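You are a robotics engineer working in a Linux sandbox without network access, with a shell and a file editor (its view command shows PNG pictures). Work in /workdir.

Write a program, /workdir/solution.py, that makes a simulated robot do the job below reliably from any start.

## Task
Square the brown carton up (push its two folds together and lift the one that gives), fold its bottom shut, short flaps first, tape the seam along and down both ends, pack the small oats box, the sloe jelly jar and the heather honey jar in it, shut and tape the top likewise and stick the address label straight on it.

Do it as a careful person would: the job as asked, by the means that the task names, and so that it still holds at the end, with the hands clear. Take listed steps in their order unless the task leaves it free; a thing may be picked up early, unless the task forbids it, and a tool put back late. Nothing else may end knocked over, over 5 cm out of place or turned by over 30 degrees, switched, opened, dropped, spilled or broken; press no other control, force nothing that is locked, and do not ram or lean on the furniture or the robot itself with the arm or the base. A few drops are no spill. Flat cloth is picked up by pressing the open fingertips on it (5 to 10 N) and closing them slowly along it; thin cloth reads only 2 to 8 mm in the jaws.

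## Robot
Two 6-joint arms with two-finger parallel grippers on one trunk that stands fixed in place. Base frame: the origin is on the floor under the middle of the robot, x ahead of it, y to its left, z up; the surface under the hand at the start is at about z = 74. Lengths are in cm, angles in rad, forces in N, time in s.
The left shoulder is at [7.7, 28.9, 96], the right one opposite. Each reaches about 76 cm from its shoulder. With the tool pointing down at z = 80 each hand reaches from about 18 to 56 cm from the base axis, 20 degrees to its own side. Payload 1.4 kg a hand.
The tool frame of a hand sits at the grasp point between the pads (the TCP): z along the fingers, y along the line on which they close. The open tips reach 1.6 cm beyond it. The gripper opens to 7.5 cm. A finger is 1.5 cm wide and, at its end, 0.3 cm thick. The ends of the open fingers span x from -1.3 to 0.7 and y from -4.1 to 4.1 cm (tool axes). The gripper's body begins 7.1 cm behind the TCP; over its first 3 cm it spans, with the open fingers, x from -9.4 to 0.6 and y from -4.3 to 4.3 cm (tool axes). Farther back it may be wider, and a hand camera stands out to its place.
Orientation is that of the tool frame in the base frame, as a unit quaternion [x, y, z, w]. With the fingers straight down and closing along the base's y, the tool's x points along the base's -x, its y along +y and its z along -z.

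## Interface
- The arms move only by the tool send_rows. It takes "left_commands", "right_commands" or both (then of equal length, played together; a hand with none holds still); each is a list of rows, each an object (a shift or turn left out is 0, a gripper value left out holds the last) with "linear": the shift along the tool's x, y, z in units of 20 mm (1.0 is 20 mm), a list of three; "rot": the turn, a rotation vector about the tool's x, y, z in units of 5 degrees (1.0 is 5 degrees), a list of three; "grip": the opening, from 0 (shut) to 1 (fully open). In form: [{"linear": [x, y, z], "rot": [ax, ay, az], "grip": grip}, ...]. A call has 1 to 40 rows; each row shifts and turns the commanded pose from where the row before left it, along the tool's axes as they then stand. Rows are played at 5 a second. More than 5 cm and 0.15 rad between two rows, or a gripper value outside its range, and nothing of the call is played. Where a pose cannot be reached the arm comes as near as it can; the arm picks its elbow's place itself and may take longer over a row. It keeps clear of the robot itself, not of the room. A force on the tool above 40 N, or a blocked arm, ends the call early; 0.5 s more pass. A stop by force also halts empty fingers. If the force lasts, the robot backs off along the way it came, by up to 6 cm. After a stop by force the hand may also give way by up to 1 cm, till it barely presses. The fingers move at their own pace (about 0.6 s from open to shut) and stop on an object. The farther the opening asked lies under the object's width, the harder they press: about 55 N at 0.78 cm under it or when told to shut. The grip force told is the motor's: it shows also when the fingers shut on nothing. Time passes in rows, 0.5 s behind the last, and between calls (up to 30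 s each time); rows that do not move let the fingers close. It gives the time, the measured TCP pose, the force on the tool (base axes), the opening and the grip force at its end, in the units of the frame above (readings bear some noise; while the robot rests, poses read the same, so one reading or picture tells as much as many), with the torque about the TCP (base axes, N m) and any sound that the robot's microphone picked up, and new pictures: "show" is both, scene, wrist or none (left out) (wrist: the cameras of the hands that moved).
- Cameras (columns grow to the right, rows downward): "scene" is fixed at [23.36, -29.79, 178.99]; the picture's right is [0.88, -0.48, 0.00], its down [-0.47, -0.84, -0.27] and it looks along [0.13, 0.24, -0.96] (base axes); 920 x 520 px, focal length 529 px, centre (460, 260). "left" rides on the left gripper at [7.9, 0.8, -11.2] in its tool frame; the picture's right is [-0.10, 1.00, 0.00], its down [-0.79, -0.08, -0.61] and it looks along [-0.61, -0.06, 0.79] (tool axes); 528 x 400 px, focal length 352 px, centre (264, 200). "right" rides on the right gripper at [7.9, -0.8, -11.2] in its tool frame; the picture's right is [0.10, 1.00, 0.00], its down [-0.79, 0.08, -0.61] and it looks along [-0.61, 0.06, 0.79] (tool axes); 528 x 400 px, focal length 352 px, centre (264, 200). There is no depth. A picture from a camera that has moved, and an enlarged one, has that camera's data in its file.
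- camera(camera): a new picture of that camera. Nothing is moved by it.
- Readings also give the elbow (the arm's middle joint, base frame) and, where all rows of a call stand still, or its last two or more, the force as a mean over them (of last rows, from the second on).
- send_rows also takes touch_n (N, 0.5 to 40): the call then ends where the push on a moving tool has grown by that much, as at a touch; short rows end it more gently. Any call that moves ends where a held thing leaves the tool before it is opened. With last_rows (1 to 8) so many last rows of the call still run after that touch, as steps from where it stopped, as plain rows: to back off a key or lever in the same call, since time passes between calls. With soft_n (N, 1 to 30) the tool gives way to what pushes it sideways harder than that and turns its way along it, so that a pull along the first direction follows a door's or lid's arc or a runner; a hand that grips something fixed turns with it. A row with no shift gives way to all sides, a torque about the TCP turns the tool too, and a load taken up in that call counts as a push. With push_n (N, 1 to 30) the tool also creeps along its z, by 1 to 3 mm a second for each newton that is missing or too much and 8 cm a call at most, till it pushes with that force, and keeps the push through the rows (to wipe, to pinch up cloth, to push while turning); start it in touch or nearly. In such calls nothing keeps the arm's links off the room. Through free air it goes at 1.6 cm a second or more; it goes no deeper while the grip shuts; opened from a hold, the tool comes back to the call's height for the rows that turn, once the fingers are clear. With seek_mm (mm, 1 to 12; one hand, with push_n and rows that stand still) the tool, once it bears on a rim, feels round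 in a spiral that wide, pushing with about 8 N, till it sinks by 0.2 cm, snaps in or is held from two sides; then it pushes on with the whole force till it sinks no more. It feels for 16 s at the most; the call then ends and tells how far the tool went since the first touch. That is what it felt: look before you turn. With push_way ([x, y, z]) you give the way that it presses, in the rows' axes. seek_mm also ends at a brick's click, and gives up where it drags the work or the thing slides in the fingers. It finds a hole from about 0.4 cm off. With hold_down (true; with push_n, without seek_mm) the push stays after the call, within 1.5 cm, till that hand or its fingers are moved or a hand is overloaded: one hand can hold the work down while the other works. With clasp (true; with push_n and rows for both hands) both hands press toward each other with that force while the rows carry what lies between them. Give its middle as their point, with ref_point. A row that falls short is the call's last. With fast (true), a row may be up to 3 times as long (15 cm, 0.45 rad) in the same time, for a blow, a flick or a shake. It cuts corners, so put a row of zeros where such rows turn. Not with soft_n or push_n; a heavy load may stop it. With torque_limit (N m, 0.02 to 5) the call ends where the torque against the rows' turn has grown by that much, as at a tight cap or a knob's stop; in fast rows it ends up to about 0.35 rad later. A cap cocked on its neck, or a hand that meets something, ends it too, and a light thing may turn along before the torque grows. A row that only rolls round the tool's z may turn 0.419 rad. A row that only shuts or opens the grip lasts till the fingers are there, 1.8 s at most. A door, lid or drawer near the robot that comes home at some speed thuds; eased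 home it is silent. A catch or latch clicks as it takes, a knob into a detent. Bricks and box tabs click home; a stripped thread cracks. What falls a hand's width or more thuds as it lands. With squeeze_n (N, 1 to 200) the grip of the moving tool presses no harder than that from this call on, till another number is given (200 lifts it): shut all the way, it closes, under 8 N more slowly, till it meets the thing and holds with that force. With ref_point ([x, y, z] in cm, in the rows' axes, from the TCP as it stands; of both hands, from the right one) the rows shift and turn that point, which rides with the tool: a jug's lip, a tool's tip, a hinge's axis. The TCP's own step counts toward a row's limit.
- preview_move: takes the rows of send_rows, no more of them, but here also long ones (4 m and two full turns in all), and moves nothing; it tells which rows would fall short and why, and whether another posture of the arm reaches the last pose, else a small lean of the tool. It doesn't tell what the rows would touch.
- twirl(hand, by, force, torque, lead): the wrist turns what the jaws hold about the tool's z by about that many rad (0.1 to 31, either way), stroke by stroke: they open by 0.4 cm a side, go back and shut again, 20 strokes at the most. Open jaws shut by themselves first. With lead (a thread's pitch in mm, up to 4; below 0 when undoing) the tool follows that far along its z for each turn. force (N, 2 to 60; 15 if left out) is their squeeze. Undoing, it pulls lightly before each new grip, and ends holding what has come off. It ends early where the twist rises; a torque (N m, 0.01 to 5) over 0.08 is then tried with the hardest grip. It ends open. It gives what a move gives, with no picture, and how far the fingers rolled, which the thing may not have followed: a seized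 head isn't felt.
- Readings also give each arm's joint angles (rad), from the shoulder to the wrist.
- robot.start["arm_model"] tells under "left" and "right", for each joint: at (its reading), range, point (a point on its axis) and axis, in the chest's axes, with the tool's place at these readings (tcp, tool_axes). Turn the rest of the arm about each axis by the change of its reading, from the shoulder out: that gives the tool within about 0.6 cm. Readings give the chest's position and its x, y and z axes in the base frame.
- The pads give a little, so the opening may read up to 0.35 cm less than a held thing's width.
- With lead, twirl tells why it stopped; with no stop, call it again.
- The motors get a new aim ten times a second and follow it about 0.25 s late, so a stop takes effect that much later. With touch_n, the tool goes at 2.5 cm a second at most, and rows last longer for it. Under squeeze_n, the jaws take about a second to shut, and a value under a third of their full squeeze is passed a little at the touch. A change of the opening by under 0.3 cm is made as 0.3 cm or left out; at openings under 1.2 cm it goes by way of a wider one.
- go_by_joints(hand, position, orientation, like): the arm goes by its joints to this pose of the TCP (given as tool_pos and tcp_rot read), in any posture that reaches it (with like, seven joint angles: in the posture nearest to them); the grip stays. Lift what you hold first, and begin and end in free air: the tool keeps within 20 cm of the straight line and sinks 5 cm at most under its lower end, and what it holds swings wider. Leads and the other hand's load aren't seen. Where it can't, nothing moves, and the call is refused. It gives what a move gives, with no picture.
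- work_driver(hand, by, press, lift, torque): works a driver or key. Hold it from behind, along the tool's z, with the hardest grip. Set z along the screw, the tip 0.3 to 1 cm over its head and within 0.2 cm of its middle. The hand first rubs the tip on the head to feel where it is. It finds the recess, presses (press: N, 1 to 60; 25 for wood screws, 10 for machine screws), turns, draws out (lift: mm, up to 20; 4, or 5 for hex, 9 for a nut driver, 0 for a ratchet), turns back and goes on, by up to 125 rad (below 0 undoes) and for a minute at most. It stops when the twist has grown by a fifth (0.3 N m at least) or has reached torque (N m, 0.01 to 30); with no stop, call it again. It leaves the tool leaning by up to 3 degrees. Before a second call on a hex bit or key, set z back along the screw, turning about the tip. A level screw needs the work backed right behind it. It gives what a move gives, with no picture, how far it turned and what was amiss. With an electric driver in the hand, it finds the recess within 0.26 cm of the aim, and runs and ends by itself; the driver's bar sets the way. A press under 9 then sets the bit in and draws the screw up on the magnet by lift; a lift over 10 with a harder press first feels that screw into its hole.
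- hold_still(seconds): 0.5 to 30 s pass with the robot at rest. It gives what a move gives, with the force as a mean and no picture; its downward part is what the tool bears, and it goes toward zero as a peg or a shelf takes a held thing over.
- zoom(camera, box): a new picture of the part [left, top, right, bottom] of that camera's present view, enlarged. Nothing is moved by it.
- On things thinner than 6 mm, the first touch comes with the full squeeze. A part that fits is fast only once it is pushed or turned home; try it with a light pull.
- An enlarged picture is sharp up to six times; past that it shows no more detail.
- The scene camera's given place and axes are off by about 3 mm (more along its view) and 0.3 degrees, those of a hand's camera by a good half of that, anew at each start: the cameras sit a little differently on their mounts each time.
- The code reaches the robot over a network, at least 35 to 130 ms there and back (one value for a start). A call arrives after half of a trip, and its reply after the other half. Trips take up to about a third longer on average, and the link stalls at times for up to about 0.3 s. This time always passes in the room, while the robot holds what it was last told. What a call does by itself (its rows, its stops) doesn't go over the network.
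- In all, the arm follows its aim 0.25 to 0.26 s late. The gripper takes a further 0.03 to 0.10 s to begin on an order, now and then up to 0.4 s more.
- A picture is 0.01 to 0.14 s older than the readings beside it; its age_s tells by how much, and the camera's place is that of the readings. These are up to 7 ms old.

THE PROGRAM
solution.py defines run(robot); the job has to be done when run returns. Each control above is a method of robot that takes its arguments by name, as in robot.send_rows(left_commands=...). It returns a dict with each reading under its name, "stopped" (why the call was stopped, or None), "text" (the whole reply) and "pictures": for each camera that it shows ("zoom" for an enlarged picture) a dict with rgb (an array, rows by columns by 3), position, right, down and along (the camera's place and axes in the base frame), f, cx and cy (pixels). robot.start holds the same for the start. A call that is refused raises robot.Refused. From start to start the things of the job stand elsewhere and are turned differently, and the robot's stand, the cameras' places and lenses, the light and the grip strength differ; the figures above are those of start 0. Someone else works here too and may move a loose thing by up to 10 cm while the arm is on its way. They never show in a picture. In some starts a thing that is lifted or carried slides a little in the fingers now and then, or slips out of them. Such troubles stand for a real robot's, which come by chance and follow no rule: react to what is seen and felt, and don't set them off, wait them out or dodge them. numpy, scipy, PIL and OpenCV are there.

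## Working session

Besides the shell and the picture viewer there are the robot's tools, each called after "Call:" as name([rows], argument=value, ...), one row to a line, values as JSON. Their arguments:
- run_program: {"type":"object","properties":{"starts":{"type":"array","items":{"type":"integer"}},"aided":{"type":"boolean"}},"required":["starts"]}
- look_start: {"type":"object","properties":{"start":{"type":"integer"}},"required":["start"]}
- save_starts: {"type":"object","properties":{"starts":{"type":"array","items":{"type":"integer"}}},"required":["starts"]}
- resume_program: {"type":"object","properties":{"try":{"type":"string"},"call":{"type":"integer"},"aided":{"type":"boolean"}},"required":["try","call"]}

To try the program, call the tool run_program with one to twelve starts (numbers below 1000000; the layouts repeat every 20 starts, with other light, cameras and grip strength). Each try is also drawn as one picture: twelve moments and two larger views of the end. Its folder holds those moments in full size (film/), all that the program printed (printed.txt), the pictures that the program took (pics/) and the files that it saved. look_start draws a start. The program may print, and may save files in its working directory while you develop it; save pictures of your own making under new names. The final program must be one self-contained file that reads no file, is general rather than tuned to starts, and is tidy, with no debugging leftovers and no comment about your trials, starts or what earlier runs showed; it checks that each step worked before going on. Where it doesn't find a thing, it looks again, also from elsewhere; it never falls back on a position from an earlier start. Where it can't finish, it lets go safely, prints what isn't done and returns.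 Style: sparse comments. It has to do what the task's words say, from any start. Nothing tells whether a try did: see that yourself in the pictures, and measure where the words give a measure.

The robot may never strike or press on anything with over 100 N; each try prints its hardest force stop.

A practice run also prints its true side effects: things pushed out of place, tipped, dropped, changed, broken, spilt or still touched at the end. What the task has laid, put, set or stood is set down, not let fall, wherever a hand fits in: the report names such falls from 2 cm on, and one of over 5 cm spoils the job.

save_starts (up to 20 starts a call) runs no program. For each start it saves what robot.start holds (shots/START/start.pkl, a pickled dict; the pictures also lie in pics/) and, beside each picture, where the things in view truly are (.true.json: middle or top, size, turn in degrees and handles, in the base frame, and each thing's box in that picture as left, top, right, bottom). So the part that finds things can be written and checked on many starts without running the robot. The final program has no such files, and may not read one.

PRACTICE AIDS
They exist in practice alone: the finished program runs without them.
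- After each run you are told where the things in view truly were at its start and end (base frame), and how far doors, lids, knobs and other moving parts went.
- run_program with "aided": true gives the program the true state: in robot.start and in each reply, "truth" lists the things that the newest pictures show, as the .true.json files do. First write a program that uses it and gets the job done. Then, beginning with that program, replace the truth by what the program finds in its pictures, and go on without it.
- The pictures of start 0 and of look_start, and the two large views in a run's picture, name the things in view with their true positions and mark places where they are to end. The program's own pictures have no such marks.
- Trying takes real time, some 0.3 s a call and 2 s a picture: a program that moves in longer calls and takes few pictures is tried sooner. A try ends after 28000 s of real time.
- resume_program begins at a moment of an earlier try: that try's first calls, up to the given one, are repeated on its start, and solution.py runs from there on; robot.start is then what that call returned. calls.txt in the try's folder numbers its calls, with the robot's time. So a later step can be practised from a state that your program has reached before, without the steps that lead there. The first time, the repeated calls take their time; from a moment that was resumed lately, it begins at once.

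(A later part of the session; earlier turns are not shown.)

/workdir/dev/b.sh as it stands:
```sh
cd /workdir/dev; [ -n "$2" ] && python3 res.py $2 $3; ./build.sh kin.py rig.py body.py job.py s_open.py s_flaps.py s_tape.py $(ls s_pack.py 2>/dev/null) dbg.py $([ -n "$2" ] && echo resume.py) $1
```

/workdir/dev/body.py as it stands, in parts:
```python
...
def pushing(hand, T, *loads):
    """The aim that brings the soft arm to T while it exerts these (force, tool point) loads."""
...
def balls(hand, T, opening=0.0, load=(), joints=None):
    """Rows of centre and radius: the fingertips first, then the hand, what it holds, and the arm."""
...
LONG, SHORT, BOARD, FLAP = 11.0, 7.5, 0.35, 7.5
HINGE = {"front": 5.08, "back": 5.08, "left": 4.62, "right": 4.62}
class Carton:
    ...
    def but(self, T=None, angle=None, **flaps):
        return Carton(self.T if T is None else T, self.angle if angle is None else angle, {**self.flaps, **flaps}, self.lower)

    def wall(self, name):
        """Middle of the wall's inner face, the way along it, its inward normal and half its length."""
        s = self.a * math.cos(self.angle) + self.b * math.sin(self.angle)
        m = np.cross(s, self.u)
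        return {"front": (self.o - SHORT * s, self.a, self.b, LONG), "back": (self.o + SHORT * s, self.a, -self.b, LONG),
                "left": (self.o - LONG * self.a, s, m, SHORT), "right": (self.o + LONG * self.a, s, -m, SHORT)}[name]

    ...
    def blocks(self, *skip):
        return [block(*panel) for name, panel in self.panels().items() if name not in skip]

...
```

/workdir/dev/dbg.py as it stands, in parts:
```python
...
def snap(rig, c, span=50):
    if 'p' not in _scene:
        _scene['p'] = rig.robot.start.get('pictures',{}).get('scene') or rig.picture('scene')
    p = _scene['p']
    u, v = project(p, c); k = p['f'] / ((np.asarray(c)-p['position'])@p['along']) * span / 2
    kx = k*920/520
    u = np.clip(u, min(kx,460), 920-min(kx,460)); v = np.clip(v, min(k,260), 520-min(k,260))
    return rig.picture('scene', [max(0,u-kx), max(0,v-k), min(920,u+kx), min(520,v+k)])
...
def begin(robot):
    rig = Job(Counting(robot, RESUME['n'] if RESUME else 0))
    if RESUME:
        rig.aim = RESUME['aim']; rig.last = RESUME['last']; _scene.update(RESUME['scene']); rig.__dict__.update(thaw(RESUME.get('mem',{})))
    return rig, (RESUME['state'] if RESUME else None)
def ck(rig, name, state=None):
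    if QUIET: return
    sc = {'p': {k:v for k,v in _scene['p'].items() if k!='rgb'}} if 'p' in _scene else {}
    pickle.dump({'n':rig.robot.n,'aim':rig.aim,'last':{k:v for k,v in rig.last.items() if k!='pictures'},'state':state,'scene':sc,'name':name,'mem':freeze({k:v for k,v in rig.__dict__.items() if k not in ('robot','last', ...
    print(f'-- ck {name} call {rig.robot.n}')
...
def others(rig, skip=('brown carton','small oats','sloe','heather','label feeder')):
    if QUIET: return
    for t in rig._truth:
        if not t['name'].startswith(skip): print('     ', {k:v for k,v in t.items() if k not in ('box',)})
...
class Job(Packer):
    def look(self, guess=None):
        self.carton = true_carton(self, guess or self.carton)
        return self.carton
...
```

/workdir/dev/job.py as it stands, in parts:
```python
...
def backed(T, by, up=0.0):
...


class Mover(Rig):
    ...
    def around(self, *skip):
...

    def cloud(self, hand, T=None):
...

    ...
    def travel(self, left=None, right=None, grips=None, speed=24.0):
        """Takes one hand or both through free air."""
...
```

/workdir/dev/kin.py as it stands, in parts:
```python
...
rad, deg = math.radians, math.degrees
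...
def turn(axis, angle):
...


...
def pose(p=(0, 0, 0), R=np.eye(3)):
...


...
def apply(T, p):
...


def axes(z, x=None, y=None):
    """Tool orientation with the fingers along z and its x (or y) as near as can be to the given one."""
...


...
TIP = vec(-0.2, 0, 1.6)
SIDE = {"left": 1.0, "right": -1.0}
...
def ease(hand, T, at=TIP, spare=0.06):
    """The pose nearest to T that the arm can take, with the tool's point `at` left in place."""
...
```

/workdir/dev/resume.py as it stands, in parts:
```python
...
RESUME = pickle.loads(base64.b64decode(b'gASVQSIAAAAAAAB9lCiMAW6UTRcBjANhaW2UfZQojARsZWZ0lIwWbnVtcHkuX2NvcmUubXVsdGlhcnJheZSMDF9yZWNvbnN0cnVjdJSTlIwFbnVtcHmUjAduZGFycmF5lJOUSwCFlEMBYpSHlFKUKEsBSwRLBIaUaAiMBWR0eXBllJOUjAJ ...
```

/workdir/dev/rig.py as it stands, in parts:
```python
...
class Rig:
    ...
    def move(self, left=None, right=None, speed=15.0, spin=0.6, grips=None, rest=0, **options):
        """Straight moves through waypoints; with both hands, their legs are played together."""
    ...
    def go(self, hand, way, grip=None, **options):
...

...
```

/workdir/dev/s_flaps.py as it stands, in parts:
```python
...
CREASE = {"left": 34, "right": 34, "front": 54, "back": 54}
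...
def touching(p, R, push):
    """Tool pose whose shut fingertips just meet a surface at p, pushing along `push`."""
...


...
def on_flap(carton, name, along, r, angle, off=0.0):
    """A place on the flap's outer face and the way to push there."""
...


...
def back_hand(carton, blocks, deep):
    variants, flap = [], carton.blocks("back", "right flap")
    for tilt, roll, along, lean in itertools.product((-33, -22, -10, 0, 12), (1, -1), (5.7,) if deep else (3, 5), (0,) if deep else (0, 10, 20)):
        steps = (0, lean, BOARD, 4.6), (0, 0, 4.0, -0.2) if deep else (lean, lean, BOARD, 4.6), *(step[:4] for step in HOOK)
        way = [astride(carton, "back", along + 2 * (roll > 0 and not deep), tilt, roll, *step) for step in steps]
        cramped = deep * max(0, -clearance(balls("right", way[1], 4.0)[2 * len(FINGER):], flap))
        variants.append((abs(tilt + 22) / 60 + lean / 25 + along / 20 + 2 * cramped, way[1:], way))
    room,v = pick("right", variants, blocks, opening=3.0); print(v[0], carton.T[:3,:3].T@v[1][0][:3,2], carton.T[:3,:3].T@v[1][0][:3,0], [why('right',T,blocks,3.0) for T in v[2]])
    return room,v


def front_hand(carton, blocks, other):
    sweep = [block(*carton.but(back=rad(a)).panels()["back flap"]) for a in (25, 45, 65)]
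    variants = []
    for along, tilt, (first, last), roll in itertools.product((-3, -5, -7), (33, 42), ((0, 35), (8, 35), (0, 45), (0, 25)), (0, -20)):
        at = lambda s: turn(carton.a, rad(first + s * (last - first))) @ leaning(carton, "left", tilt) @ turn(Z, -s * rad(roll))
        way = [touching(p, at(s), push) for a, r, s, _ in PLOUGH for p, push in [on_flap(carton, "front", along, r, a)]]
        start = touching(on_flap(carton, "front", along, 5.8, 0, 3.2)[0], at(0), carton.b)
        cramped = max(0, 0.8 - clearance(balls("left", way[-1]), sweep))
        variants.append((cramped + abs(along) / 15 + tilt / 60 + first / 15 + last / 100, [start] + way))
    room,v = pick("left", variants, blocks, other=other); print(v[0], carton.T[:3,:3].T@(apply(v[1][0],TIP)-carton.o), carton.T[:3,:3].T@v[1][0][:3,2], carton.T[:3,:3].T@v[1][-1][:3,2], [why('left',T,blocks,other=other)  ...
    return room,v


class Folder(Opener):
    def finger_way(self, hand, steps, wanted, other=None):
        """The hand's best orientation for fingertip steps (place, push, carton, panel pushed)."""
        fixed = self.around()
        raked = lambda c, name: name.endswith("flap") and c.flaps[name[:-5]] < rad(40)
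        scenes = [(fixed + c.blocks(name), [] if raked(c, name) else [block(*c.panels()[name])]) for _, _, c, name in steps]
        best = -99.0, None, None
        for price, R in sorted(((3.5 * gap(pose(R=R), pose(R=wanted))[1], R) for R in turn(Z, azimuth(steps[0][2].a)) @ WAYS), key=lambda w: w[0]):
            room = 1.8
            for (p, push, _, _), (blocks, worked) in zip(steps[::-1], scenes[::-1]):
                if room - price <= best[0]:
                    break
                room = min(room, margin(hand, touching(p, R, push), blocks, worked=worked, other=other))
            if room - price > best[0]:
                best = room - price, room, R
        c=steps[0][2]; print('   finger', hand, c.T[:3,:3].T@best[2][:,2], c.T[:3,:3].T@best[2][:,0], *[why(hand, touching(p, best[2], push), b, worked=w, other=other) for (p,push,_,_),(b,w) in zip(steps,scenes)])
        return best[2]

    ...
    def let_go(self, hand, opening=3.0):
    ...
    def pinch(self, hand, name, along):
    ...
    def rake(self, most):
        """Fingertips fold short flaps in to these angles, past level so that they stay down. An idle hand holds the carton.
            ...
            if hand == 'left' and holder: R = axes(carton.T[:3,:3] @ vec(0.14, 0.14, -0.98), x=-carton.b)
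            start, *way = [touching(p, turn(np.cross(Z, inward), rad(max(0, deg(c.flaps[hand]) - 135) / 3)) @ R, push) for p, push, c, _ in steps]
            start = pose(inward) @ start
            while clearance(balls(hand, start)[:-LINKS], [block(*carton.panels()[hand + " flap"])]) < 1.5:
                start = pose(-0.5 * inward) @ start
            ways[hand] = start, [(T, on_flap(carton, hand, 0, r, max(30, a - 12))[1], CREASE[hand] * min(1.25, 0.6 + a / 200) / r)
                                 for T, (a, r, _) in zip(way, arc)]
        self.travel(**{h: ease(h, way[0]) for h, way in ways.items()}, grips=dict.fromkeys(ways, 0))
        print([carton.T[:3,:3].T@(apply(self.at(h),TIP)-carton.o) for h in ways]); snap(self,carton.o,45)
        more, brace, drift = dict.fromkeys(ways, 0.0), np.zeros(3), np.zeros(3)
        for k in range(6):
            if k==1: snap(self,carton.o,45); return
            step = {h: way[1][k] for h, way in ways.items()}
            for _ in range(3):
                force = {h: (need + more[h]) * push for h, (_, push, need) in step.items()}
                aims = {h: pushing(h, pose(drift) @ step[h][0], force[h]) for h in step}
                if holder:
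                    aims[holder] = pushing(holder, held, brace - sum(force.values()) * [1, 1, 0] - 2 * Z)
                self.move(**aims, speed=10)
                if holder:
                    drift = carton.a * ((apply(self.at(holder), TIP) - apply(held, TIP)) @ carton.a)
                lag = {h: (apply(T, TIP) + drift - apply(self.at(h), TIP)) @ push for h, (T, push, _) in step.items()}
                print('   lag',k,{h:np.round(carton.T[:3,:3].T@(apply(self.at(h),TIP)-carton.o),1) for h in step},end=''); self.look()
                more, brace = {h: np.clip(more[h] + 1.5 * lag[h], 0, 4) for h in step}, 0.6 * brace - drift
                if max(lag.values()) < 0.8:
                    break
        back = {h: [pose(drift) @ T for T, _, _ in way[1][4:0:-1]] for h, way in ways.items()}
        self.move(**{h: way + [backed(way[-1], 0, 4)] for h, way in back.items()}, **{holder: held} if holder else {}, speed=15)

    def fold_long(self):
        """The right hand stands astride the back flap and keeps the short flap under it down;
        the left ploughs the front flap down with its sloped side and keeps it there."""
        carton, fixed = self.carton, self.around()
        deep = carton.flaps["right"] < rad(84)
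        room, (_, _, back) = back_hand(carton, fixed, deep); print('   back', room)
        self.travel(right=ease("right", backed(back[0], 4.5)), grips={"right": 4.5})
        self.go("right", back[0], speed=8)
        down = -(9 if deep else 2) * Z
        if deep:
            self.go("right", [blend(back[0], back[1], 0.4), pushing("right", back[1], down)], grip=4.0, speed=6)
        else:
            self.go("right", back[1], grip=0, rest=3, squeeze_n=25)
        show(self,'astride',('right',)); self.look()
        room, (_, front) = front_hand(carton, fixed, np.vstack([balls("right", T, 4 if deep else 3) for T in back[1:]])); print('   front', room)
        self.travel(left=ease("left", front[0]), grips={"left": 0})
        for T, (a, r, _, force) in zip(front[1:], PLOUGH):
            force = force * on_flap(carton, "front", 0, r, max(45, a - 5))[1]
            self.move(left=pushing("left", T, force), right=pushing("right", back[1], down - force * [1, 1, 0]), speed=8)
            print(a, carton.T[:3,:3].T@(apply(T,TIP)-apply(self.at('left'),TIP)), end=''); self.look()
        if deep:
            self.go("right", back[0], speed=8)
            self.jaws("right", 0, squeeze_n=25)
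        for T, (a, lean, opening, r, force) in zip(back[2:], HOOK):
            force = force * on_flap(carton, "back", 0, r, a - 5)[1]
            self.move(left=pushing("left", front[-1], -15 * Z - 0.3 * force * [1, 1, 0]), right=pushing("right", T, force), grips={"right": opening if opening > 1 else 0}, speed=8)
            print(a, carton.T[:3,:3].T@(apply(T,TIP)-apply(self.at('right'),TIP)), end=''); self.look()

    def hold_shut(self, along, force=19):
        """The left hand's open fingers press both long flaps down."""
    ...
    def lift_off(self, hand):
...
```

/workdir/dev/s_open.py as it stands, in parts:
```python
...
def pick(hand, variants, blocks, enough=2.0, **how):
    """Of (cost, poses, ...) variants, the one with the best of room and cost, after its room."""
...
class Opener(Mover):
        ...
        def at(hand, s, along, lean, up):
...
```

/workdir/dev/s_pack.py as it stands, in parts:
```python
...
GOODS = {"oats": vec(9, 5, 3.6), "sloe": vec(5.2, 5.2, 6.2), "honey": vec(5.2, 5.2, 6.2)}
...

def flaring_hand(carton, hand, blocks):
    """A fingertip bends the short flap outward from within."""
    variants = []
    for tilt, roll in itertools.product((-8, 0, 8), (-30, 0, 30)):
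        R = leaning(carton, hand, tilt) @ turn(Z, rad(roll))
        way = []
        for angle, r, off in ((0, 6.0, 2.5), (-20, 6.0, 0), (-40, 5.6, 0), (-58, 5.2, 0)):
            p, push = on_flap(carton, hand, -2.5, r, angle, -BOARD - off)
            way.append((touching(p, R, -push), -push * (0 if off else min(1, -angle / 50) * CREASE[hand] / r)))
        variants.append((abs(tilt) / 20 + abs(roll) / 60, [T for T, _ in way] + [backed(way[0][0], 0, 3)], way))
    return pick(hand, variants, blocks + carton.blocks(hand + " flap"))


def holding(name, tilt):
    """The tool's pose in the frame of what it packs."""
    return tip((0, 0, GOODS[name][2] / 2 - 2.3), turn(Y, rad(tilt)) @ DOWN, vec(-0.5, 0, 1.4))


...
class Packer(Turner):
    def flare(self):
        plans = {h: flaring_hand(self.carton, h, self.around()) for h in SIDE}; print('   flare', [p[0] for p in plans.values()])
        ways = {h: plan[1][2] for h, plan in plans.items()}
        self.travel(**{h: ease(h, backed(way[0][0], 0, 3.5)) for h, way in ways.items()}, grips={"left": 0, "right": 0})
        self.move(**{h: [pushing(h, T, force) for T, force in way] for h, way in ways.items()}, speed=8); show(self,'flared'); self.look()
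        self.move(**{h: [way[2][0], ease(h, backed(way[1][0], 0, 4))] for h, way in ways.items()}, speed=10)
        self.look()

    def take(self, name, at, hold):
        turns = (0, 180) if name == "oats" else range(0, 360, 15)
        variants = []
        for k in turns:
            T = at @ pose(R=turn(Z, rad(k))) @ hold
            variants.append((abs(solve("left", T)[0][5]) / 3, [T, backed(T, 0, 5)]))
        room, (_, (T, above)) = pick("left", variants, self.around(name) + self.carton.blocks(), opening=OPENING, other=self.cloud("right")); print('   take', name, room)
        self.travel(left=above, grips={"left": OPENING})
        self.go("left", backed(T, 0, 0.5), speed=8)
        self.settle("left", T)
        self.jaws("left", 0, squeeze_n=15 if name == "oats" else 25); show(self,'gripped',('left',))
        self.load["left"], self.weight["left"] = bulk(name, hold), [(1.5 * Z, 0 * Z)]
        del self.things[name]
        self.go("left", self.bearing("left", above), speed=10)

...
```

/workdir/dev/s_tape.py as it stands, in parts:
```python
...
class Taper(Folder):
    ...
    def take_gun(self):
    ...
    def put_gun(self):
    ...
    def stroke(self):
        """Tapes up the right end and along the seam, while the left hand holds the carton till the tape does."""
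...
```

View /workdir/pics/z.jpg

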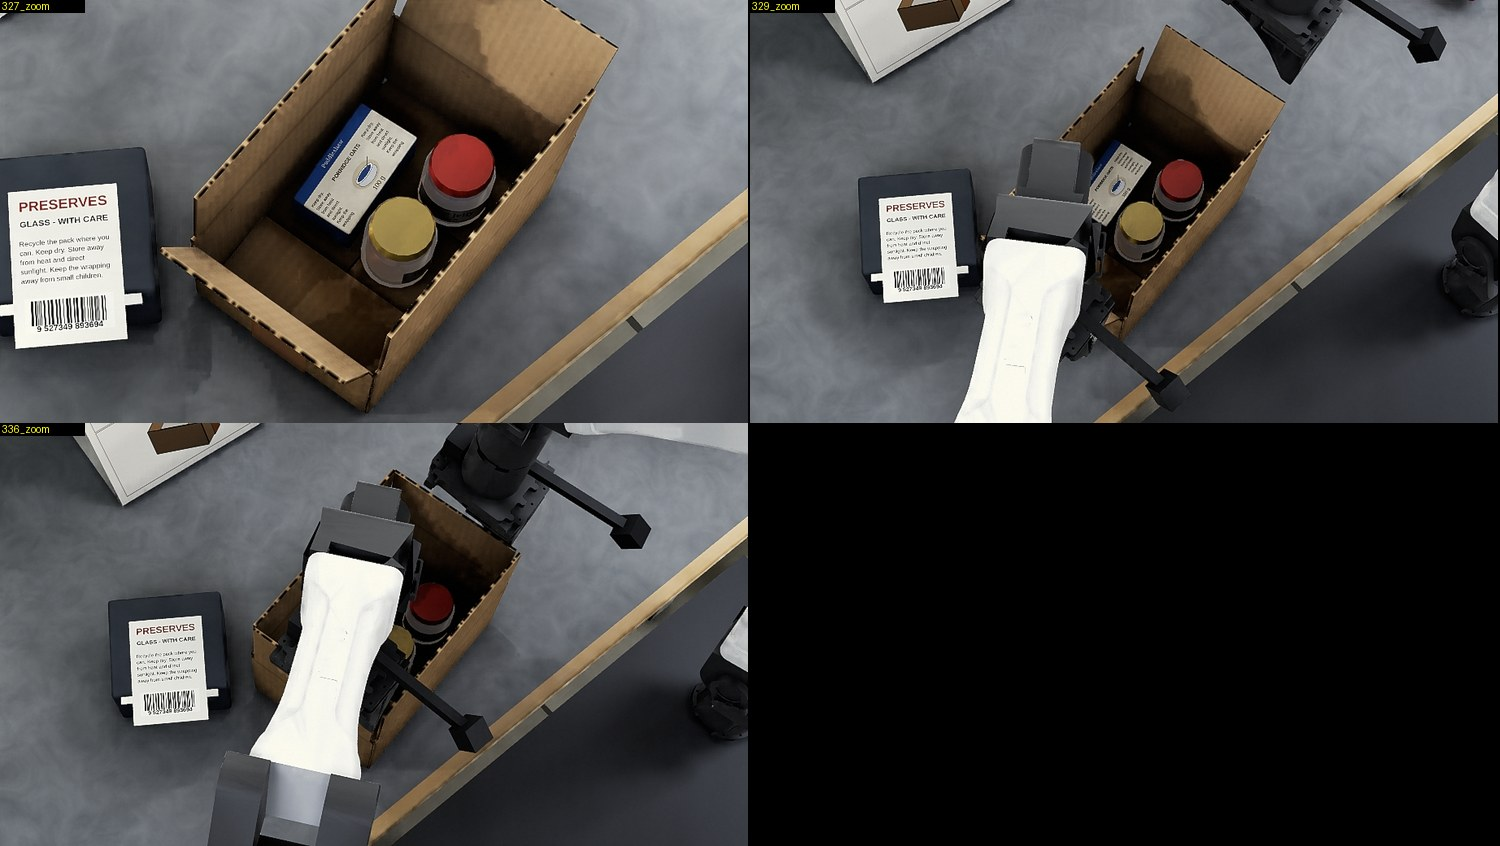

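```bash
cd /workdir/dev; python3 - <<'E'
s=open('s_flaps.py').read()
s=s.replace("        print([carton.T[:3,:3].T@(apply(self.at(h),TIP)-carton.o) for h in ways]); snap(self,carton.o,45)\n","")
s=s.replace("            if k==1: snap(self,carton.o,45); return\n","")
s=s.replace("print('   lag',k,{h:np.round(carton.T[:3,:3].T@(apply(self.at(h),TIP)-carton.o),1) for h in step},end=''); self.look()","if k == 5: print('   lag',lag,end=''); self.look()")
s=s.replace('''class Folder(Opener):''','''def flaring_hand(carton, hand, name, along, most, blocks, other):
    """A fingertip bends the flap outward from within."""
    _, way, inward, _ = carton.wall(name)
    variants = []
    for tilt, lean, roll in itertools.product((0, 15, -15, 30, -30, 42, -42), (0, 10, -10, 22), (1, -1)):
        R = axes(math.tan(rad(tilt)) * way - math.tan(rad(lean)) * inward - Z, x=roll * way)
        steps = []
        for angle, r, off in ((0, 5.6, 2.5), (most / 3, 5.6, 0), (2 * most / 3, 5.4, 0), (most, 5.2, 0)):
            p, push = on_flap(carton, name, along, r, angle, -BOARD - off)
            steps.append((touching(p, R, -push), -push * (0 if off else (0.45 - angle / 110) * CREASE[name] / r)))
        variants.append((abs(tilt) / 60 + abs(lean) / 40, [T for T, _ in steps] + [backed(steps[0][0], 0, 3)], steps))
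    return pick(hand, variants, blocks + carton.blocks(name + " flap", name), other=other)


class Folder(Opener):
    def flare(self, names, along, most):
        """Bends flaps outward; an idle hand holds the carton."""
        holder = next((h for h in SIDE if h not in names), None)
        ways, other = {}, self.cloud(holder) if holder else None
        for h, name in names.items():
            room, (_, _, ways[h]) = flaring_hand(self.carton, h, name, along, most, self.around(), other); print('   flare',h,room,self.carton.T[:3,:3].T@ways[h][0][0][:3,2])
            other = balls(h, ways[h][0][0])
        self.travel(**{h: ease(h, backed(way[0][0], 0, 4)) for h, way in ways.items()}, grips=dict.fromkeys(ways, 0))
        aims = {h: [pushing(h, T, force) for T, force in way] for h, way in ways.items()}
        if holder:
            held, (way,) = self.at(holder), ways.values()
            aims[holder] = [pushing(holder, held, -force * [1, 1, 0] - 2 * Z) for _, force in way]
        self.move(**aims, speed=8); self.look()
        self.move(**{h: [way[1][0], ease(h, backed(way[0][0], 0, 4))] for h, way in ways.items()}, **{holder: held} if holder else {}, speed=10)
        self.look()
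''')
s=s.replace("steps = (0, lean, BOARD, 4.6), (0, 0, 4.0, -0.2)","steps = (deg(carton.flaps['back']), lean, BOARD, 4.6), (0, 0, 4.0, -0.2)")
s=s.replace('on_flap(carton, "front", along, 5.8, 0, 3.2)','on_flap(carton, "front", along, 5.8, deg(carton.flaps["front"]), 3.2)')
open('s_flaps.py','w').write(s)
s=open('s_pack.py').read()
i=s.index('def flaring_hand'); j=s.index('def holding')
s=s[:i]+s[j:]
i=s.index('    def flare(self)'); j=s.index('    def take(')
s=s[:i]+s[j:]
open('s_pack.py','w').write(s)
E
cat > e27.py <<'E'
def run(robot):
    rig, st = begin(robot); at = RESUME['name']
    rig.packed=list(GOODS); [rig.things.pop(n,None) for n in GOODS]
    if at=='honey':
        rig.flare({'left':'front','right':'back'},0,-25)
        rig.rake({'left':165,'right':112}); rig.look(rig.carton.but(left=1.6,right=1.1)); ck(rig,'short'); at='short'
        if rig.carton.flaps['left']<1.2 or rig.carton.flaps['right']<0.6: return
    if at=='short':
        rig.fold_long(); rig.look(rig.carton.but(front=0.8,back=0.8)); ck(rig,'long'); at='long'
        if min(rig.carton.flaps['front'],rig.carton.flaps['back'])<0.6: return
    if at == 'long':
        rig.lift_off('left'); rig.hold_shut(-7); rig.look(); rig.lift_off('right'); rig.look(); ck(rig,'held'); at='held'
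    if at=='held':
        rig.take_gun(); rig.stroke(); ck(rig,'cut'); rig.put_gun(); rig.look(); others(rig); ck(rig,'put'); at='put'; snap(rig,rig.carton.o,40)
E
./b.sh e27.py 76 honey; python3 mock.py 7 2>&1 | head -5
```

```text
076_start27 call 279
built
   flare left 2.0 [ 0.26 -0.   -0.97]
   flare right 0.207194613956325 [-0.25 -0.17 -0.95]
   finger left [ 0. -0. -1.] [-0. -1.  0.] b-10:2.7 b-10:1.1 b-10:1.3 b-10:1.6 b-10:1.7 b-10:1.6 b-5:-0.0
   finger right [-0.21 -0.   -0.98] [-0. -1.  0.] b-10:3.4 b-10:0.9 b-10:1.0 b-10:1.2 b-10:1.2 b-10:1.2 b-10:1.2
   lag {'left': -5.582721405168194, 'right': -1.4775177950827496}0.28500000000000003 [-0.37  0.   -0.93] [ 0.93 -0.   -0.37] ['j3:12.9', 'b-1:14.3', 'self:14.8', 'self:7.5', 'self:10.3', 'self:15.5', 'table:16.4', 'table:15.7']
```

Call:
resume_program(try="076_start27", call=279, aided=true)

```text
start 27: the program ran to its end; ended at 581 s after 26 calls; force stops 0; side effects: none; picture: runs/078_start27/film.png
truly, at the start (base frame, cm): brown carton middle [38.3, -16.7, 74.2], turned -110.0 degrees; small oats box middle [46.3, 27.3, 75.8], turned 80.0 degrees; brown carton inside top [34.1, -15.2, 81.8], turned -110.0 degrees; sloe jelly jar middle [28.2, 15.1, 77.1], turned -118.0 degrees; heather honey jar middle [23.0, 27.1, 77.1], turned 69.0 degrees; address label middle [45.1, 9.6, 81.5], turned -124.0 degrees; brown carton left bottom flap middle [31.5, -10.5, 74.8], turned to 0.0 degrees (shut 90.0, open 0.0); brown carton front bottom flap middle [29.9, -13.7, 74.2], turned to 0.0 degrees (shut 90.0, open 0.0); brown carton left wall middle [39.5, -13.4, 74.8], turned to 2.0 degrees (shut 90.0, open 0.0); brown carton back bottom flap middle [24.8, -27.8, 75.1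], turned to 0.0 degrees (shut 90.0, open 0.0); brown carton left top flap middle [47.5, -16.3, 74.8], turned to 0.0 degrees (shut 90.0, open 0.0); brown carton back wall middle [33.2, -30.8, 75.1], turned to 178.0 degrees (shut 90.0, open 0.0); brown carton front top flap middle [46.6, -19.7, 74.2], turned to 0.0 degrees (shut 90.0, open 0.0); label feeder middle [47.3, 8.1, 77.7], turned -124.0 degrees; brown carton back top flap middle [41.6, -33.8, 75.1], turned to 0.0 degrees (shut 90.0, open 0.0)
truly, at the end (base frame, cm): brown carton middle [27.4, -12.1, 79.2], turned 102.0 degrees; small oats box middle [39.0, -11.7, 76.5], turned -73.0 degrees; sloe jelly jar middle [33.7, -16.8, 77.8], turned -138.0 degrees; heather honey jar middle [32.8, -10.6, 77.5], turned -49.0 degrees; address label middle [45.1, 9.6, 81.5], turned -124.0 degrees; brown carton front top flap middle [27.3, -12.2, 88.1], turned to -1.5 degrees (shut 90.0, open 0.0); brown carton back top flap middle [42.4, -8.4, 88.1], turned to -1.4 degrees (shut 90.0, open 0.0); brown carton left top flap middle [37.6, -22.9, 87.3], turned to -28.0 degrees (shut 90.0, open 0.0); brown carton back wall middle [42.3, -8.4, 79.2], turned to 92.1 degrees (shut 90.0, open 0.0); brown carton right top flap middle [32.1, 2.2, 87.4], turned to -25.2 degrees (shut 90.0, open 0.0); brown carton left wall middle [37.2, -21.2, 79.2], turned to 87.9 degrees (shut 90.0, open 0.0); brown carton front bottom flap middle [31.1, -11.3, 74.2], turned to 90.3 degrees (shut 90.0, open 0.0); brown carton right wall middle [32.5, 0.7, 79.2], turned to 87.9 degrees (shut 90.0, open 0.0); brown carton back bottom flap middle [38.5, -9.2, 74.2], turned to 90.3 degrees (shut 90.0, open 0.0); brown carton right bottom flap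 middle [33.4, -3.0, 74.7], turned to 91.6 degrees (shut 90.0, open 0.0); brown carton left bottom flap middle [36.2, -17.5, 74.6], turned to 90.0 degrees (shut 90.0, open 0.0)
truly, parts that move: brown carton left bottom flap turns from 90 (shut) to 0 (open) degrees: 0 at the start, 0 to 90 on the way, 90 at the end; brown carton front bottom flap turns from 90 (shut) to 0 (open) degrees: 0 at the start, 0 to 90.3 on the way, 90.3 at the end; brown carton left wall turns from 90 (shut) to 0 (open) degrees: 2 at the start, 2 to 87.9 on the way, 87.9 at the end; brown carton back bottom flap turns from 90 (shut) to 0 (open) degrees: 0 at the start, 0 to 90.3 on the way, 90.3 at the end; brown carton left top flap turns from 90 (shut) to 0 (open) degrees: 0 at the start, -28 to 0 on the way, -28 at the end; brown carton back wall turns from 90 (shut) to 0 (open) degrees: 178 at the start, 92.1 to 178 on the way, 92.1 at the end; brown carton front top flap turns from 90 (shut) to 0 (open) degrees: 0 at the start, -5 to 0 on the way, -1.5 at the end; brown carton back top flap turns from 90 (shut) to 0 (open) degrees: 0 at the start, -5 to 3.5 on the way, -1.4 at the end
e measured one 
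   o[ 34.8 -10.2  79.3] yaw102  th88.0 fB=90 kB=90 lB=90 rB=92 fT=-5 kT=-5 lT=-28 rT=-25
   ! stop at 565.8 out of reach ['stops so far: 2']
   o[ 34.8 -10.3  79.3] yaw102  th88.0 fB=90 kB=90 lB=90 rB=92 lT=-28 rT=-25
   finger left [ 0.  0. -1.] [-0. -1. -0.] b-10:2.7 b-10:1.2 b-10:1.4 b-10:1.7 b-10:1.8 b-10:1.7 b-5:-0.0
   finger right [-0.21  0.   -0.98] [-0. -1. -0.] b-10:3.5 b-10:1.0 b-10:1.1 b-10:1.3 b-10:1.3 b-10:1.3 b-10:1.3
   ! stop at 568.4 out of reach ['stops so far: 2']
   ! stop at 569.8 out of reach ['stops so far: 2']
   ! stop at 570.5 stopped in row 1 (left hand): the arm was blocked (hand on the other arm); the commanded pose is now the measured one 
   ! stop at 571.3 out of reach ['stops so far: 3']
   ! stop at 572.0 stopped in row 1 (left hand): the arm was blocked (hand on the other arm); the commanded pose is now the measured one 
   ! stop at 572.8 out of reach ['stops so far: 4']
   ! stop at 573.5 stopped in row 1 (left hand): the arm was blocked (forearm on the other arm); the commanded pose is now the measured one 
   ! stop at 574.3 out of reach ['stops so far: 5']
   ! stop at 575.0 stopped in row 1 (left hand): the arm was blocked (hand on the other arm); the commanded pose is now the measured one 
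   ! stop at 575.8 out of reach ['stops so far: 6']
   ! stop at 576.5 stopped in row 1 (left hand): the arm was blocked (hand on the other arm); the commanded pose is now the measured one 
   ! stop at 577.3 out of reach ['stops so far: 7']
   ! stop at 578.0 stopped in row 1 (left hand): the arm was blocked (hand on the other arm); the commanded pose is now the measured one 
   lag {'left': 13.223972208787787, 'right': 9.187319379079991}   o[ 34.8 -10.3  79.3] yaw102  th87.9 fB=90 kB=90 lB=90 rB=92 lT=-28 rT=-25
   ! stop at 578.9 out of reach ['stops so far: 8']
   lag {'left': 12.72960514164432, 'right': 9.173695064917267}   o[ 34.8 -10.3  79.3] yaw102  th87.9 fB=90 kB=90 lB=90 rB=92 lT=-28 rT=-25
   ! stop at 579.8 stopped in row 1 (left hand): the arm was blocked (hand on something outside); the commanded pose is now the measured one 
   lag {'left': 12.55437760445206, 'right': 9.174614922641913}   o[ 34.8 -10.3  79.3] yaw102  th87.9 fB=90 kB=90 lB=90 rB=92 lT=-28 rT=-25
   ! stop at 580.7 stopped in row 1 (left hand): the arm was blocked (hand on something outside); the commanded pose is now the measured one 
   o[ 34.8 -10.3  79.3] yaw102  th87.9 fB=90 kB=90 lB=90 rB=92 lT=-28 rT=-25
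-- ck short call 305
```

```bash
cd /workdir/dev; python3 - <<'E'
s=open('s_flaps.py').read()
i=s.index('    def flare(self, names'); j=s.index('    def finger_way')
s=s[:i]+'''    def flare(self):
        """Bends the short flaps outward, to make room for the hand."""
        ways = {h: flaring_hand(self.carton, h, h, -2.5, -55, self.around(), None)[1][2] for h in SIDE}; print('   flare',[self.carton.T[:3,:3].T@w[0][0][:3,2] for w in ways.values()])
        self.travel(**{h: ease(h, backed(way[0][0], 0, 4)) for h, way in ways.items()}, grips={"left": 0, "right": 0})
        self.move(**{h: [pushing(h, T, force) for T, force in way] for h, way in ways.items()}, speed=8); self.look()
        self.move(**{h: [way[1][0], ease(h, backed(way[0][0], 0, 4))] for h, way in ways.items()}, speed=10)

    def spread(self):
        """Bends the long flaps outward, or the short ones would catch on them. The left hand has the front one."""
        carton, held = self.carton, self.at("left")
        room, (_, _, way) = flaring_hand(carton, "right", "back", 5, -25, self.around(), self.cloud("left")); print('   spread',room,carton.T[:3,:3].T@way[0][0][:3,2])
        hinge = carton.wall("front")[0] + HINGE["front"] * carton.u
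        bent = lambda angle: ease("left", pose(hinge, turn(carton.a, rad(angle))) @ pose(-hinge) @ held)
        self.travel(right=ease("right", backed(way[0][0], 0, 4)), grips={"right": 0})
        self.move(right=[pushing("right", T, force) for T, force in way], speed=8,
                  left=[pushing("left", bent(7 * k), -force * [1, 1, 0] - 2 * Z) for k, (_, force) in enumerate(way)]); self.look()
        self.move(right=[way[1][0], ease("right", backed(way[0][0], 0, 4))], left=bent(7), speed=10); self.look()

'''+s[j:]
open('s_flaps.py','w').write(s)
s=open('e27.py').read()
s=s.replace("rig.flare({'left':'front','right':'back'},0,-25)","rig.pinch('left','front',-6); rig.spread(); rig.let_go('left'); rig.look()")
open('e27.py','w').write(s)
E
./b.sh e27.py 76 honey; python3 mock.py 7 2>&1 | head -3
```

```text
076_start27 call 279
built
   pinch 2.0
   spread 2.0 [ 0. -0. -1.]
   finger left [ 0. -0. -1.] [-0. -1.  0.] b-10:2.7 b-10:1.1 b-10:1.3 b-10:1.6 b-10:1.7 b-10:1.6 b-5:-0.0
```

Call:
resume_program(try="076_start27", call=279, aided=true)

```text
start 27: the program ran to its end; ended at 609 s after 51 calls; force stops 0; side effects: parcel left top is still touched; picture: runs/079_start27/film.png
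truly, at the start (base frame, cm): brown carton middle [38.3, -16.7, 74.2], turned -110.0 degrees; small oats box middle [46.3, 27.3, 75.8], turned 80.0 degrees; brown carton inside top [34.1, -15.2, 81.8], turned -110.0 degrees; sloe jelly jar middle [28.2, 15.1, 77.1], turned -118.0 degrees; heather honey jar middle [23.0, 27.1, 77.1], turned 69.0 degrees; address label middle [45.1, 9.6, 81.5], turned -124.0 degrees; brown carton left bottom flap middle [31.5, -10.5, 74.8], turned to 0.0 degrees (shut 90.0, open 0.0); brown carton front bottom flap middle [29.9, -13.7, 74.2], turned to 0.0 degrees (shut 90.0, open 0.0); brown carton left wall middle [39.5, -13.4, 74.8], turned to 2.0 degrees (shut 90.0, open 0.0); brown carton back bottom flap middle [24.8, -27.8, 75.1], turned to 0.0 degrees (shut 90.0, open 0.0); brown carton left top flap middle [47.5, -16.3, 74.8], turned to 0.0 degrees (shut 90.0, open 0.0); brown carton back wall middle [33.2, -30.8, 75.1], turned to 178.0 degrees (shut 90.0, open 0.0); brown carton front top flap middle [46.6, -19.7, 74.2], turned to 0.0 degrees (shut 90.0, open 0.0); label feeder middle [47.3, 8.1, 77.7], turned -124.0 degrees; brown carton back top flap middle [41.6, -33.8, 75.1], turned to 0.0 degrees (shut 90.0, open 0.0)
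truly, at the end (base frame, cm): brown carton middle [24.8, -11.8, 79.2], turned 83.0 degrees; small oats box middle [36.6, -14.8, 76.4], turned -90.0 degrees; sloe jelly jar middle [30.0, -18.2, 77.8], turned -157.0 degrees; heather honey jar middle [31.1, -11.9, 77.5], turned -67.0 degrees; address label middle [45.1, 9.6, 81.5], turned -124.0 degrees; brown carton left top flap middle [31.4, -20.0, 82.5], turned to 112.0 degrees (shut 90.0, open 0.0); brown carton left wall middle [31.1, -23.5, 79.2], turned to 87.9 degrees (shut 90.0, open 0.0); brown carton left bottom flap middle [31.4, -19.7, 74.6], turned to 89.8 degrees (shut 90.0, open 0.0); brown carton right wall middle [33.7, -1.3, 79.2], turned to 87.9 degrees (shut 90.0, open 0.0); brown carton back wall middle [40.1, -13.1, 79.2], turned to 92.1 degrees (shut 90.0, open 0.0); brown carton front top flap middle [25.5, -11.9, 88.0], turned to 11.2 degrees (shut 90.0, open 0.0); brown carton back top flap middle [40.7, -13.1, 88.1], turned to -10.0 degrees (shut 90.0, open 0.0); brown carton back bottom flap middle [36.3, -12.6, 74.2], turned to 90.2 degrees (shut 90.0, open 0.0); brown carton front bottom flap middle [28.6, -12.2, 74.2], turned to 90.2 degrees (shut 90.0, open 0.0); brown carton right top flap middle [33.4, -5.1, 83.8], turned to 91.7 degrees (shut 90.0, open 0.0); brown carton right bottom flap middle [33.4, -5.1, 74.6], turned to 91.3 degrees (shut 90.0, open 0.0)
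truly, parts that move: brown carton left bottom flap turns from 90 (shut) to 0 (open) degrees: 0 at the start, 0 to 90 on the way, 89.8 at the end; brown carton front bottom flap turns from 90 (shut) to 0 (open) degrees: 0 at the start, 0 to 90.3 on the way, 90.2 at the end; brown carton left wall turns from 90 (shut) to 0 (open) degrees: 2 at the start, 2 to 87.9 on the way, 87.9 at the end; brown carton back bottom flap turns from 90 (shut) to 0 (open) degrees: 0 at the start, 0 to 90.3 on the way, 90.2 at the end; brown carton left top flap turns from 90 (shut) to 0 (open) degrees: 0 at the start, -28 to 112 on the way, 112 at the end; brown carton back wall turns from 90 (shut) to 0 (open) degrees: 178 at the start, 92.1 to 178 on the way, 92.1 at the end; brown carton front top flap turns from 90 (shut) to 0 (open) degrees: 0 at the start, -21.9 to 36.2 on the way, 11.2 at the end; brown carton back top flap turns from 90 (shut) to 0 (open) degrees: 0 at the start, -27.1 to 3.5 on the way, -10 at the end
9.3] yaw104  th88.0 fB=90 kB=90 lB=90 rB=92 fT=-7 kT=-10 lT=112 rT=172
   o[ 34.2 -10.   79.3] yaw104  th88.0 fB=90 kB=90 lB=90 rB=92 fT=-7 kT=-10 lT=61 rT=92
-- ck short call 300
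0.28500000000000003 [-0.37 -0.   -0.93] [ 0.93  0.   -0.37] ['j3:11.9', 'b-1:14.0', 'self:14.9', 'self:7.4', 'self:10.3', 'stand:15.3', 'table:16.4', 'table:15.7']
   back 2.0
   ! stop at 583.3 stopped in row 7 (left hand): the arm was blocked (forearm on the other arm); the commanded pose is now the measured one 
   ! stop at 584.1 out of reach ['stops so far: 2']
   ! stop at 585.4 out of reach ['stops so far: 2']
[585.4] astride | r [ 34.7 -19.2  98.7] e[-0.  0. -0.] r0.3 F[2 1 0] w3.97 // right hand out of reach, approached as far as the arm can: row 1 (row 1: the arm would meet the other arm; short by 1.1 cm and 0.087 rad) // stops so far: 2
   o[ 34.2 -10.   79.3] yaw104  th88.0 fB=90 kB=90 lB=90 rB=92 fT=-7 kT=-10 lT=61 rT=92
1.1333333333333333 [ -4.74 -12.74  10.4 ] [ 0.54  0.   -0.84] [ 0.54  0.35 -0.76] ['other:4.0', 'other:2.4', 'other:2.5', 'other:3.1', 'other:3.6', 'other:3.6']
   front 2.0
22 [ 0.45 -0.56  0.47]   o[ 36.1 -10.3  79.3] yaw97  th88.0 fB=90 kB=90 lB=90 fT=8 kT=-10 lT=110 rT=92
42 [ 0.33 -0.92  0.38]   o[ 36.2 -10.2  79.3] yaw96  th87.9 fB=90 kB=90 lB=90 fT=24 kT=-10 lT=110 rT=92
58 [ 0.2  -1.12 -0.16]   o[ 36.2 -10.2  79.3] yaw96  th87.9 fB=90 kB=90 lB=90 fT=34 kT=-10 lT=110 rT=92
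75 [1.11 0.7  0.76]   o[ 36.4 -10.2  79.3] yaw96  th87.9 fB=90 kB=90 lB=90 fT=36 kT=-10 lT=111 rT=92
91 [1.62 2.04 1.31]   o[ 36.4 -10.2  79.2] yaw95  th88.0 fB=90 kB=90 lB=90 fT=32 kT=-10 lT=109 rT=92
30 [ 0.36 -0.22 -0.17]   o[ 36.4 -10.1  79.2] yaw95  th88.1 fB=90 lB=90 rB=92 fT=33 kT=-10 lT=88 rT=92
52 [ 0.29 -0.4  -0.22]   o[ 36.4 -10.1  79.2] yaw95  th88.1 fB=90 lB=90 rB=92 fT=33 kT=-10 lT=88 rT=92
   ! stop at 604.6 stopped in row 6 (right hand): the arm was blocked (hand on something outside); the commanded pose is now the measured one 
63 [ 0.02 -1.78 -1.89]   o[ 37.  -10.7  79.3] yaw93  th88.0 fB=90 lB=90 rB=92 fT=26 kT=-10 lT=88 rT=92
73 [-0.35  0.55 -0.05]   o[ 35.8 -11.5  79.3] yaw86  th88.0 fB=90 kB=90 lB=90 rB=92 fT=33 kT=-10 lT=88 rT=92
83 [-0.68  4.66  2.5 ]   o[ 32.4 -12.4  79.3] yaw83  th87.9 fB=90 kB=90 lB=90 rB=91 fT=11 kT=-10 lT=105 rT=92
91 [-0.94  4.15  2.71]   o[ 32.4 -12.4  79.3] yaw83  th87.9 fB=90 kB=90 lB=90 rB=91 fT=11 kT=-10 lT=112 rT=92
   o[ 32.4 -12.4  79.3] yaw83  th87.9 fB=90 kB=90 lB=90 rB=91 fT=11 kT=-10 lT=112 rT=92
-- ck long call 330
```

```bash
cd /workdir/runs; head -32 $(ls -d 0* | tail -1)/printed.txt | cut -c1-170
```

```text
   pinch 2.0
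   spread 2.0 [ 0. -0. -1.]
   o[ 34.4 -10.1  79.3] yaw104  th88.0 fB=90 kB=90 lB=90 rB=92 fT=-22 kT=-27 lT=-28 rT=-25
   o[ 34.2 -10.1  79.3] yaw104  th87.9 fB=90 kB=90 lB=90 rB=92 fT=-9 kT=-10 lT=-28 rT=-25
   o[ 34.2 -10.1  79.3] yaw104  th87.9 fB=90 kB=90 lB=90 rB=92 fT=-7 kT=-10 lT=-28 rT=-25
   finger left [ 0. -0. -1.] [-0. -1.  0.] b-10:3.1 b-10:1.9 b-10:2.0 b-10:2.1 b-10:2.1 b-11:1.8 b-5:-0.0
   finger right [-0.21 -0.   -0.98] [-0. -1.  0.] b-10:3.9 b-10:1.8 b-10:1.7 b-10:1.7 b-10:1.7 b-10:1.5 b-10:1.5
   lag {'left': -1.7001445788326668, 'right': -0.4418573183035714}   o[ 34.2 -10.   79.3] yaw104  th88.0 fB=90 kB=90 lB=90 rB=92 fT=-7 kT=-10 lT=112 rT=172
   o[ 34.2 -10.   79.3] yaw104  th88.0 fB=90 kB=90 lB=90 rB=92 fT=-7 kT=-10 lT=61 rT=92
-- ck short call 300
0.28500000000000003 [-0.37 -0.   -0.93] [ 0.93  0.   -0.37] ['j3:11.9', 'b-1:14.0', 'self:14.9', 'self:7.4', 'self:10.3', 'stand:15.3', 'table:16.4', 'table:15.7']
   back 2.0
   ! stop at 583.3 stopped in row 7 (left hand): the arm was blocked (forearm on the other arm); the commanded pose is now the measured one 
   ! stop at 584.1 out of reach ['stops so far: 2']
   ! stop at 585.4 out of reach ['stops so far: 2']
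[585.4] astride | r [ 34.7 -19.2  98.7] e[-0.  0. -0.] r0.3 F[2 1 0] w3.97 // right hand out of reach, approached as far as the arm can: row 1 (row 1: the arm would meet 
   o[ 34.2 -10.   79.3] yaw104  th88.0 fB=90 kB=90 lB=90 rB=92 fT=-7 kT=-10 lT=61 rT=92
1.1333333333333333 [ -4.74 -12.74  10.4 ] [ 0.54  0.   -0.84] [ 0.54  0.35 -0.76] ['other:4.0', 'other:2.4', 'other:2.5', 'other:3.1', 'other:3.6', 'other:3.6']
   front 2.0
22 [ 0.45 -0.56  0.47]   o[ 36.1 -10.3  79.3] yaw97  th88.0 fB=90 kB=90 lB=90 fT=8 kT=-10 lT=110 rT=92
42 [ 0.33 -0.92  0.38]   o[ 36.2 -10.2  79.3] yaw96  th87.9 fB=90 kB=90 lB=90 fT=24 kT=-10 lT=110 rT=92
58 [ 0.2  -1.12 -0.16]   o[ 36.2 -10.2  79.3] yaw96  th87.9 fB=90 kB=90 lB=90 fT=34 kT=-10 lT=110 rT=92
75 [1.11 0.7  0.76]   o[ 36.4 -10.2  79.3] yaw96  th87.9 fB=90 kB=90 lB=90 fT=36 kT=-10 lT=111 rT=92
91 [1.62 2.04 1.31]   o[ 36.4 -10.2  79.2] yaw95  th88.0 fB=90 kB=90 lB=90 fT=32 kT=-10 lT=109 rT=92
30 [ 0.36 -0.22 -0.17]   o[ 36.4 -10.1  79.2] yaw95  th88.1 fB=90 lB=90 rB=92 fT=33 kT=-10 lT=88 rT=92
52 [ 0.29 -0.4  -0.22]   o[ 36.4 -10.1  79.2] yaw95  th88.1 fB=90 lB=90 rB=92 fT=33 kT=-10 lT=88 rT=92
   ! stop at 604.6 stopped in row 6 (right hand): the arm was blocked (hand on something outside); the commanded pose is now the measured one 
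63 [ 0.02 -1.78 -1.89]   o[ 37.  -10.7  79.3] yaw93  th88.0 fB=90 lB=90 rB=92 fT=26 kT=-10 lT=88 rT=92
73 [-0.35  0.55 -0.05]   o[ 35.8 -11.5  79.3] yaw86  th88.0 fB=90 kB=90 lB=90 rB=92 fT=33 kT=-10 lT=88 rT=92
83 [-0.68  4.66  2.5 ]   o[ 32.4 -12.4  79.3] yaw83  th87.9 fB=90 kB=90 lB=90 rB=91 fT=11 kT=-10 lT=105 rT=92
91 [-0.94  4.15  2.71]   o[ 32.4 -12.4  79.3] yaw83  th87.9 fB=90 kB=90 lB=90 rB=91 fT=11 kT=-10 lT=112 rT=92
   o[ 32.4 -12.4  79.3] yaw83  th87.9 fB=90 kB=90 lB=90 rB=91 fT=11 kT=-10 lT=112 rT=92
```

```bash
cd /workdir/dev; python3 - <<'E'
s=open('s_flaps.py').read()
a='''        room, (_, front) = front_hand(carton, fixed, np.vstack([balls("right", T, 4 if deep else 3) for T in back[1:]])); print('   front', room)
'''
s=s.replace(a,'')
s=s.replace('''        self.travel(right=ease("right", backed(back[0], 4.5)), grips={"right": 4.5})
        self.go("right", back[0], speed=8)
        down''',a+'''        self.travel(left=ease("left", pose(-3 * carton.a - carton.b) @ front[0]), grips={"left": 0})
        self.travel(right=ease("right", backed(back[0], 4.5)), grips={"right": 4.5})
        self.go("right", back[0], speed=8)
        down''')
s=s.replace('''        self.travel(left=ease("left", front[0]), grips={"left": 0})
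        for T''','''        self.go("left", ease("left", front[0]), speed=10)
        for T''')
open('s_flaps.py','w').write(s)
E
./b.sh e27.py 79 short
```

```text
079_start27 call 300
built
```

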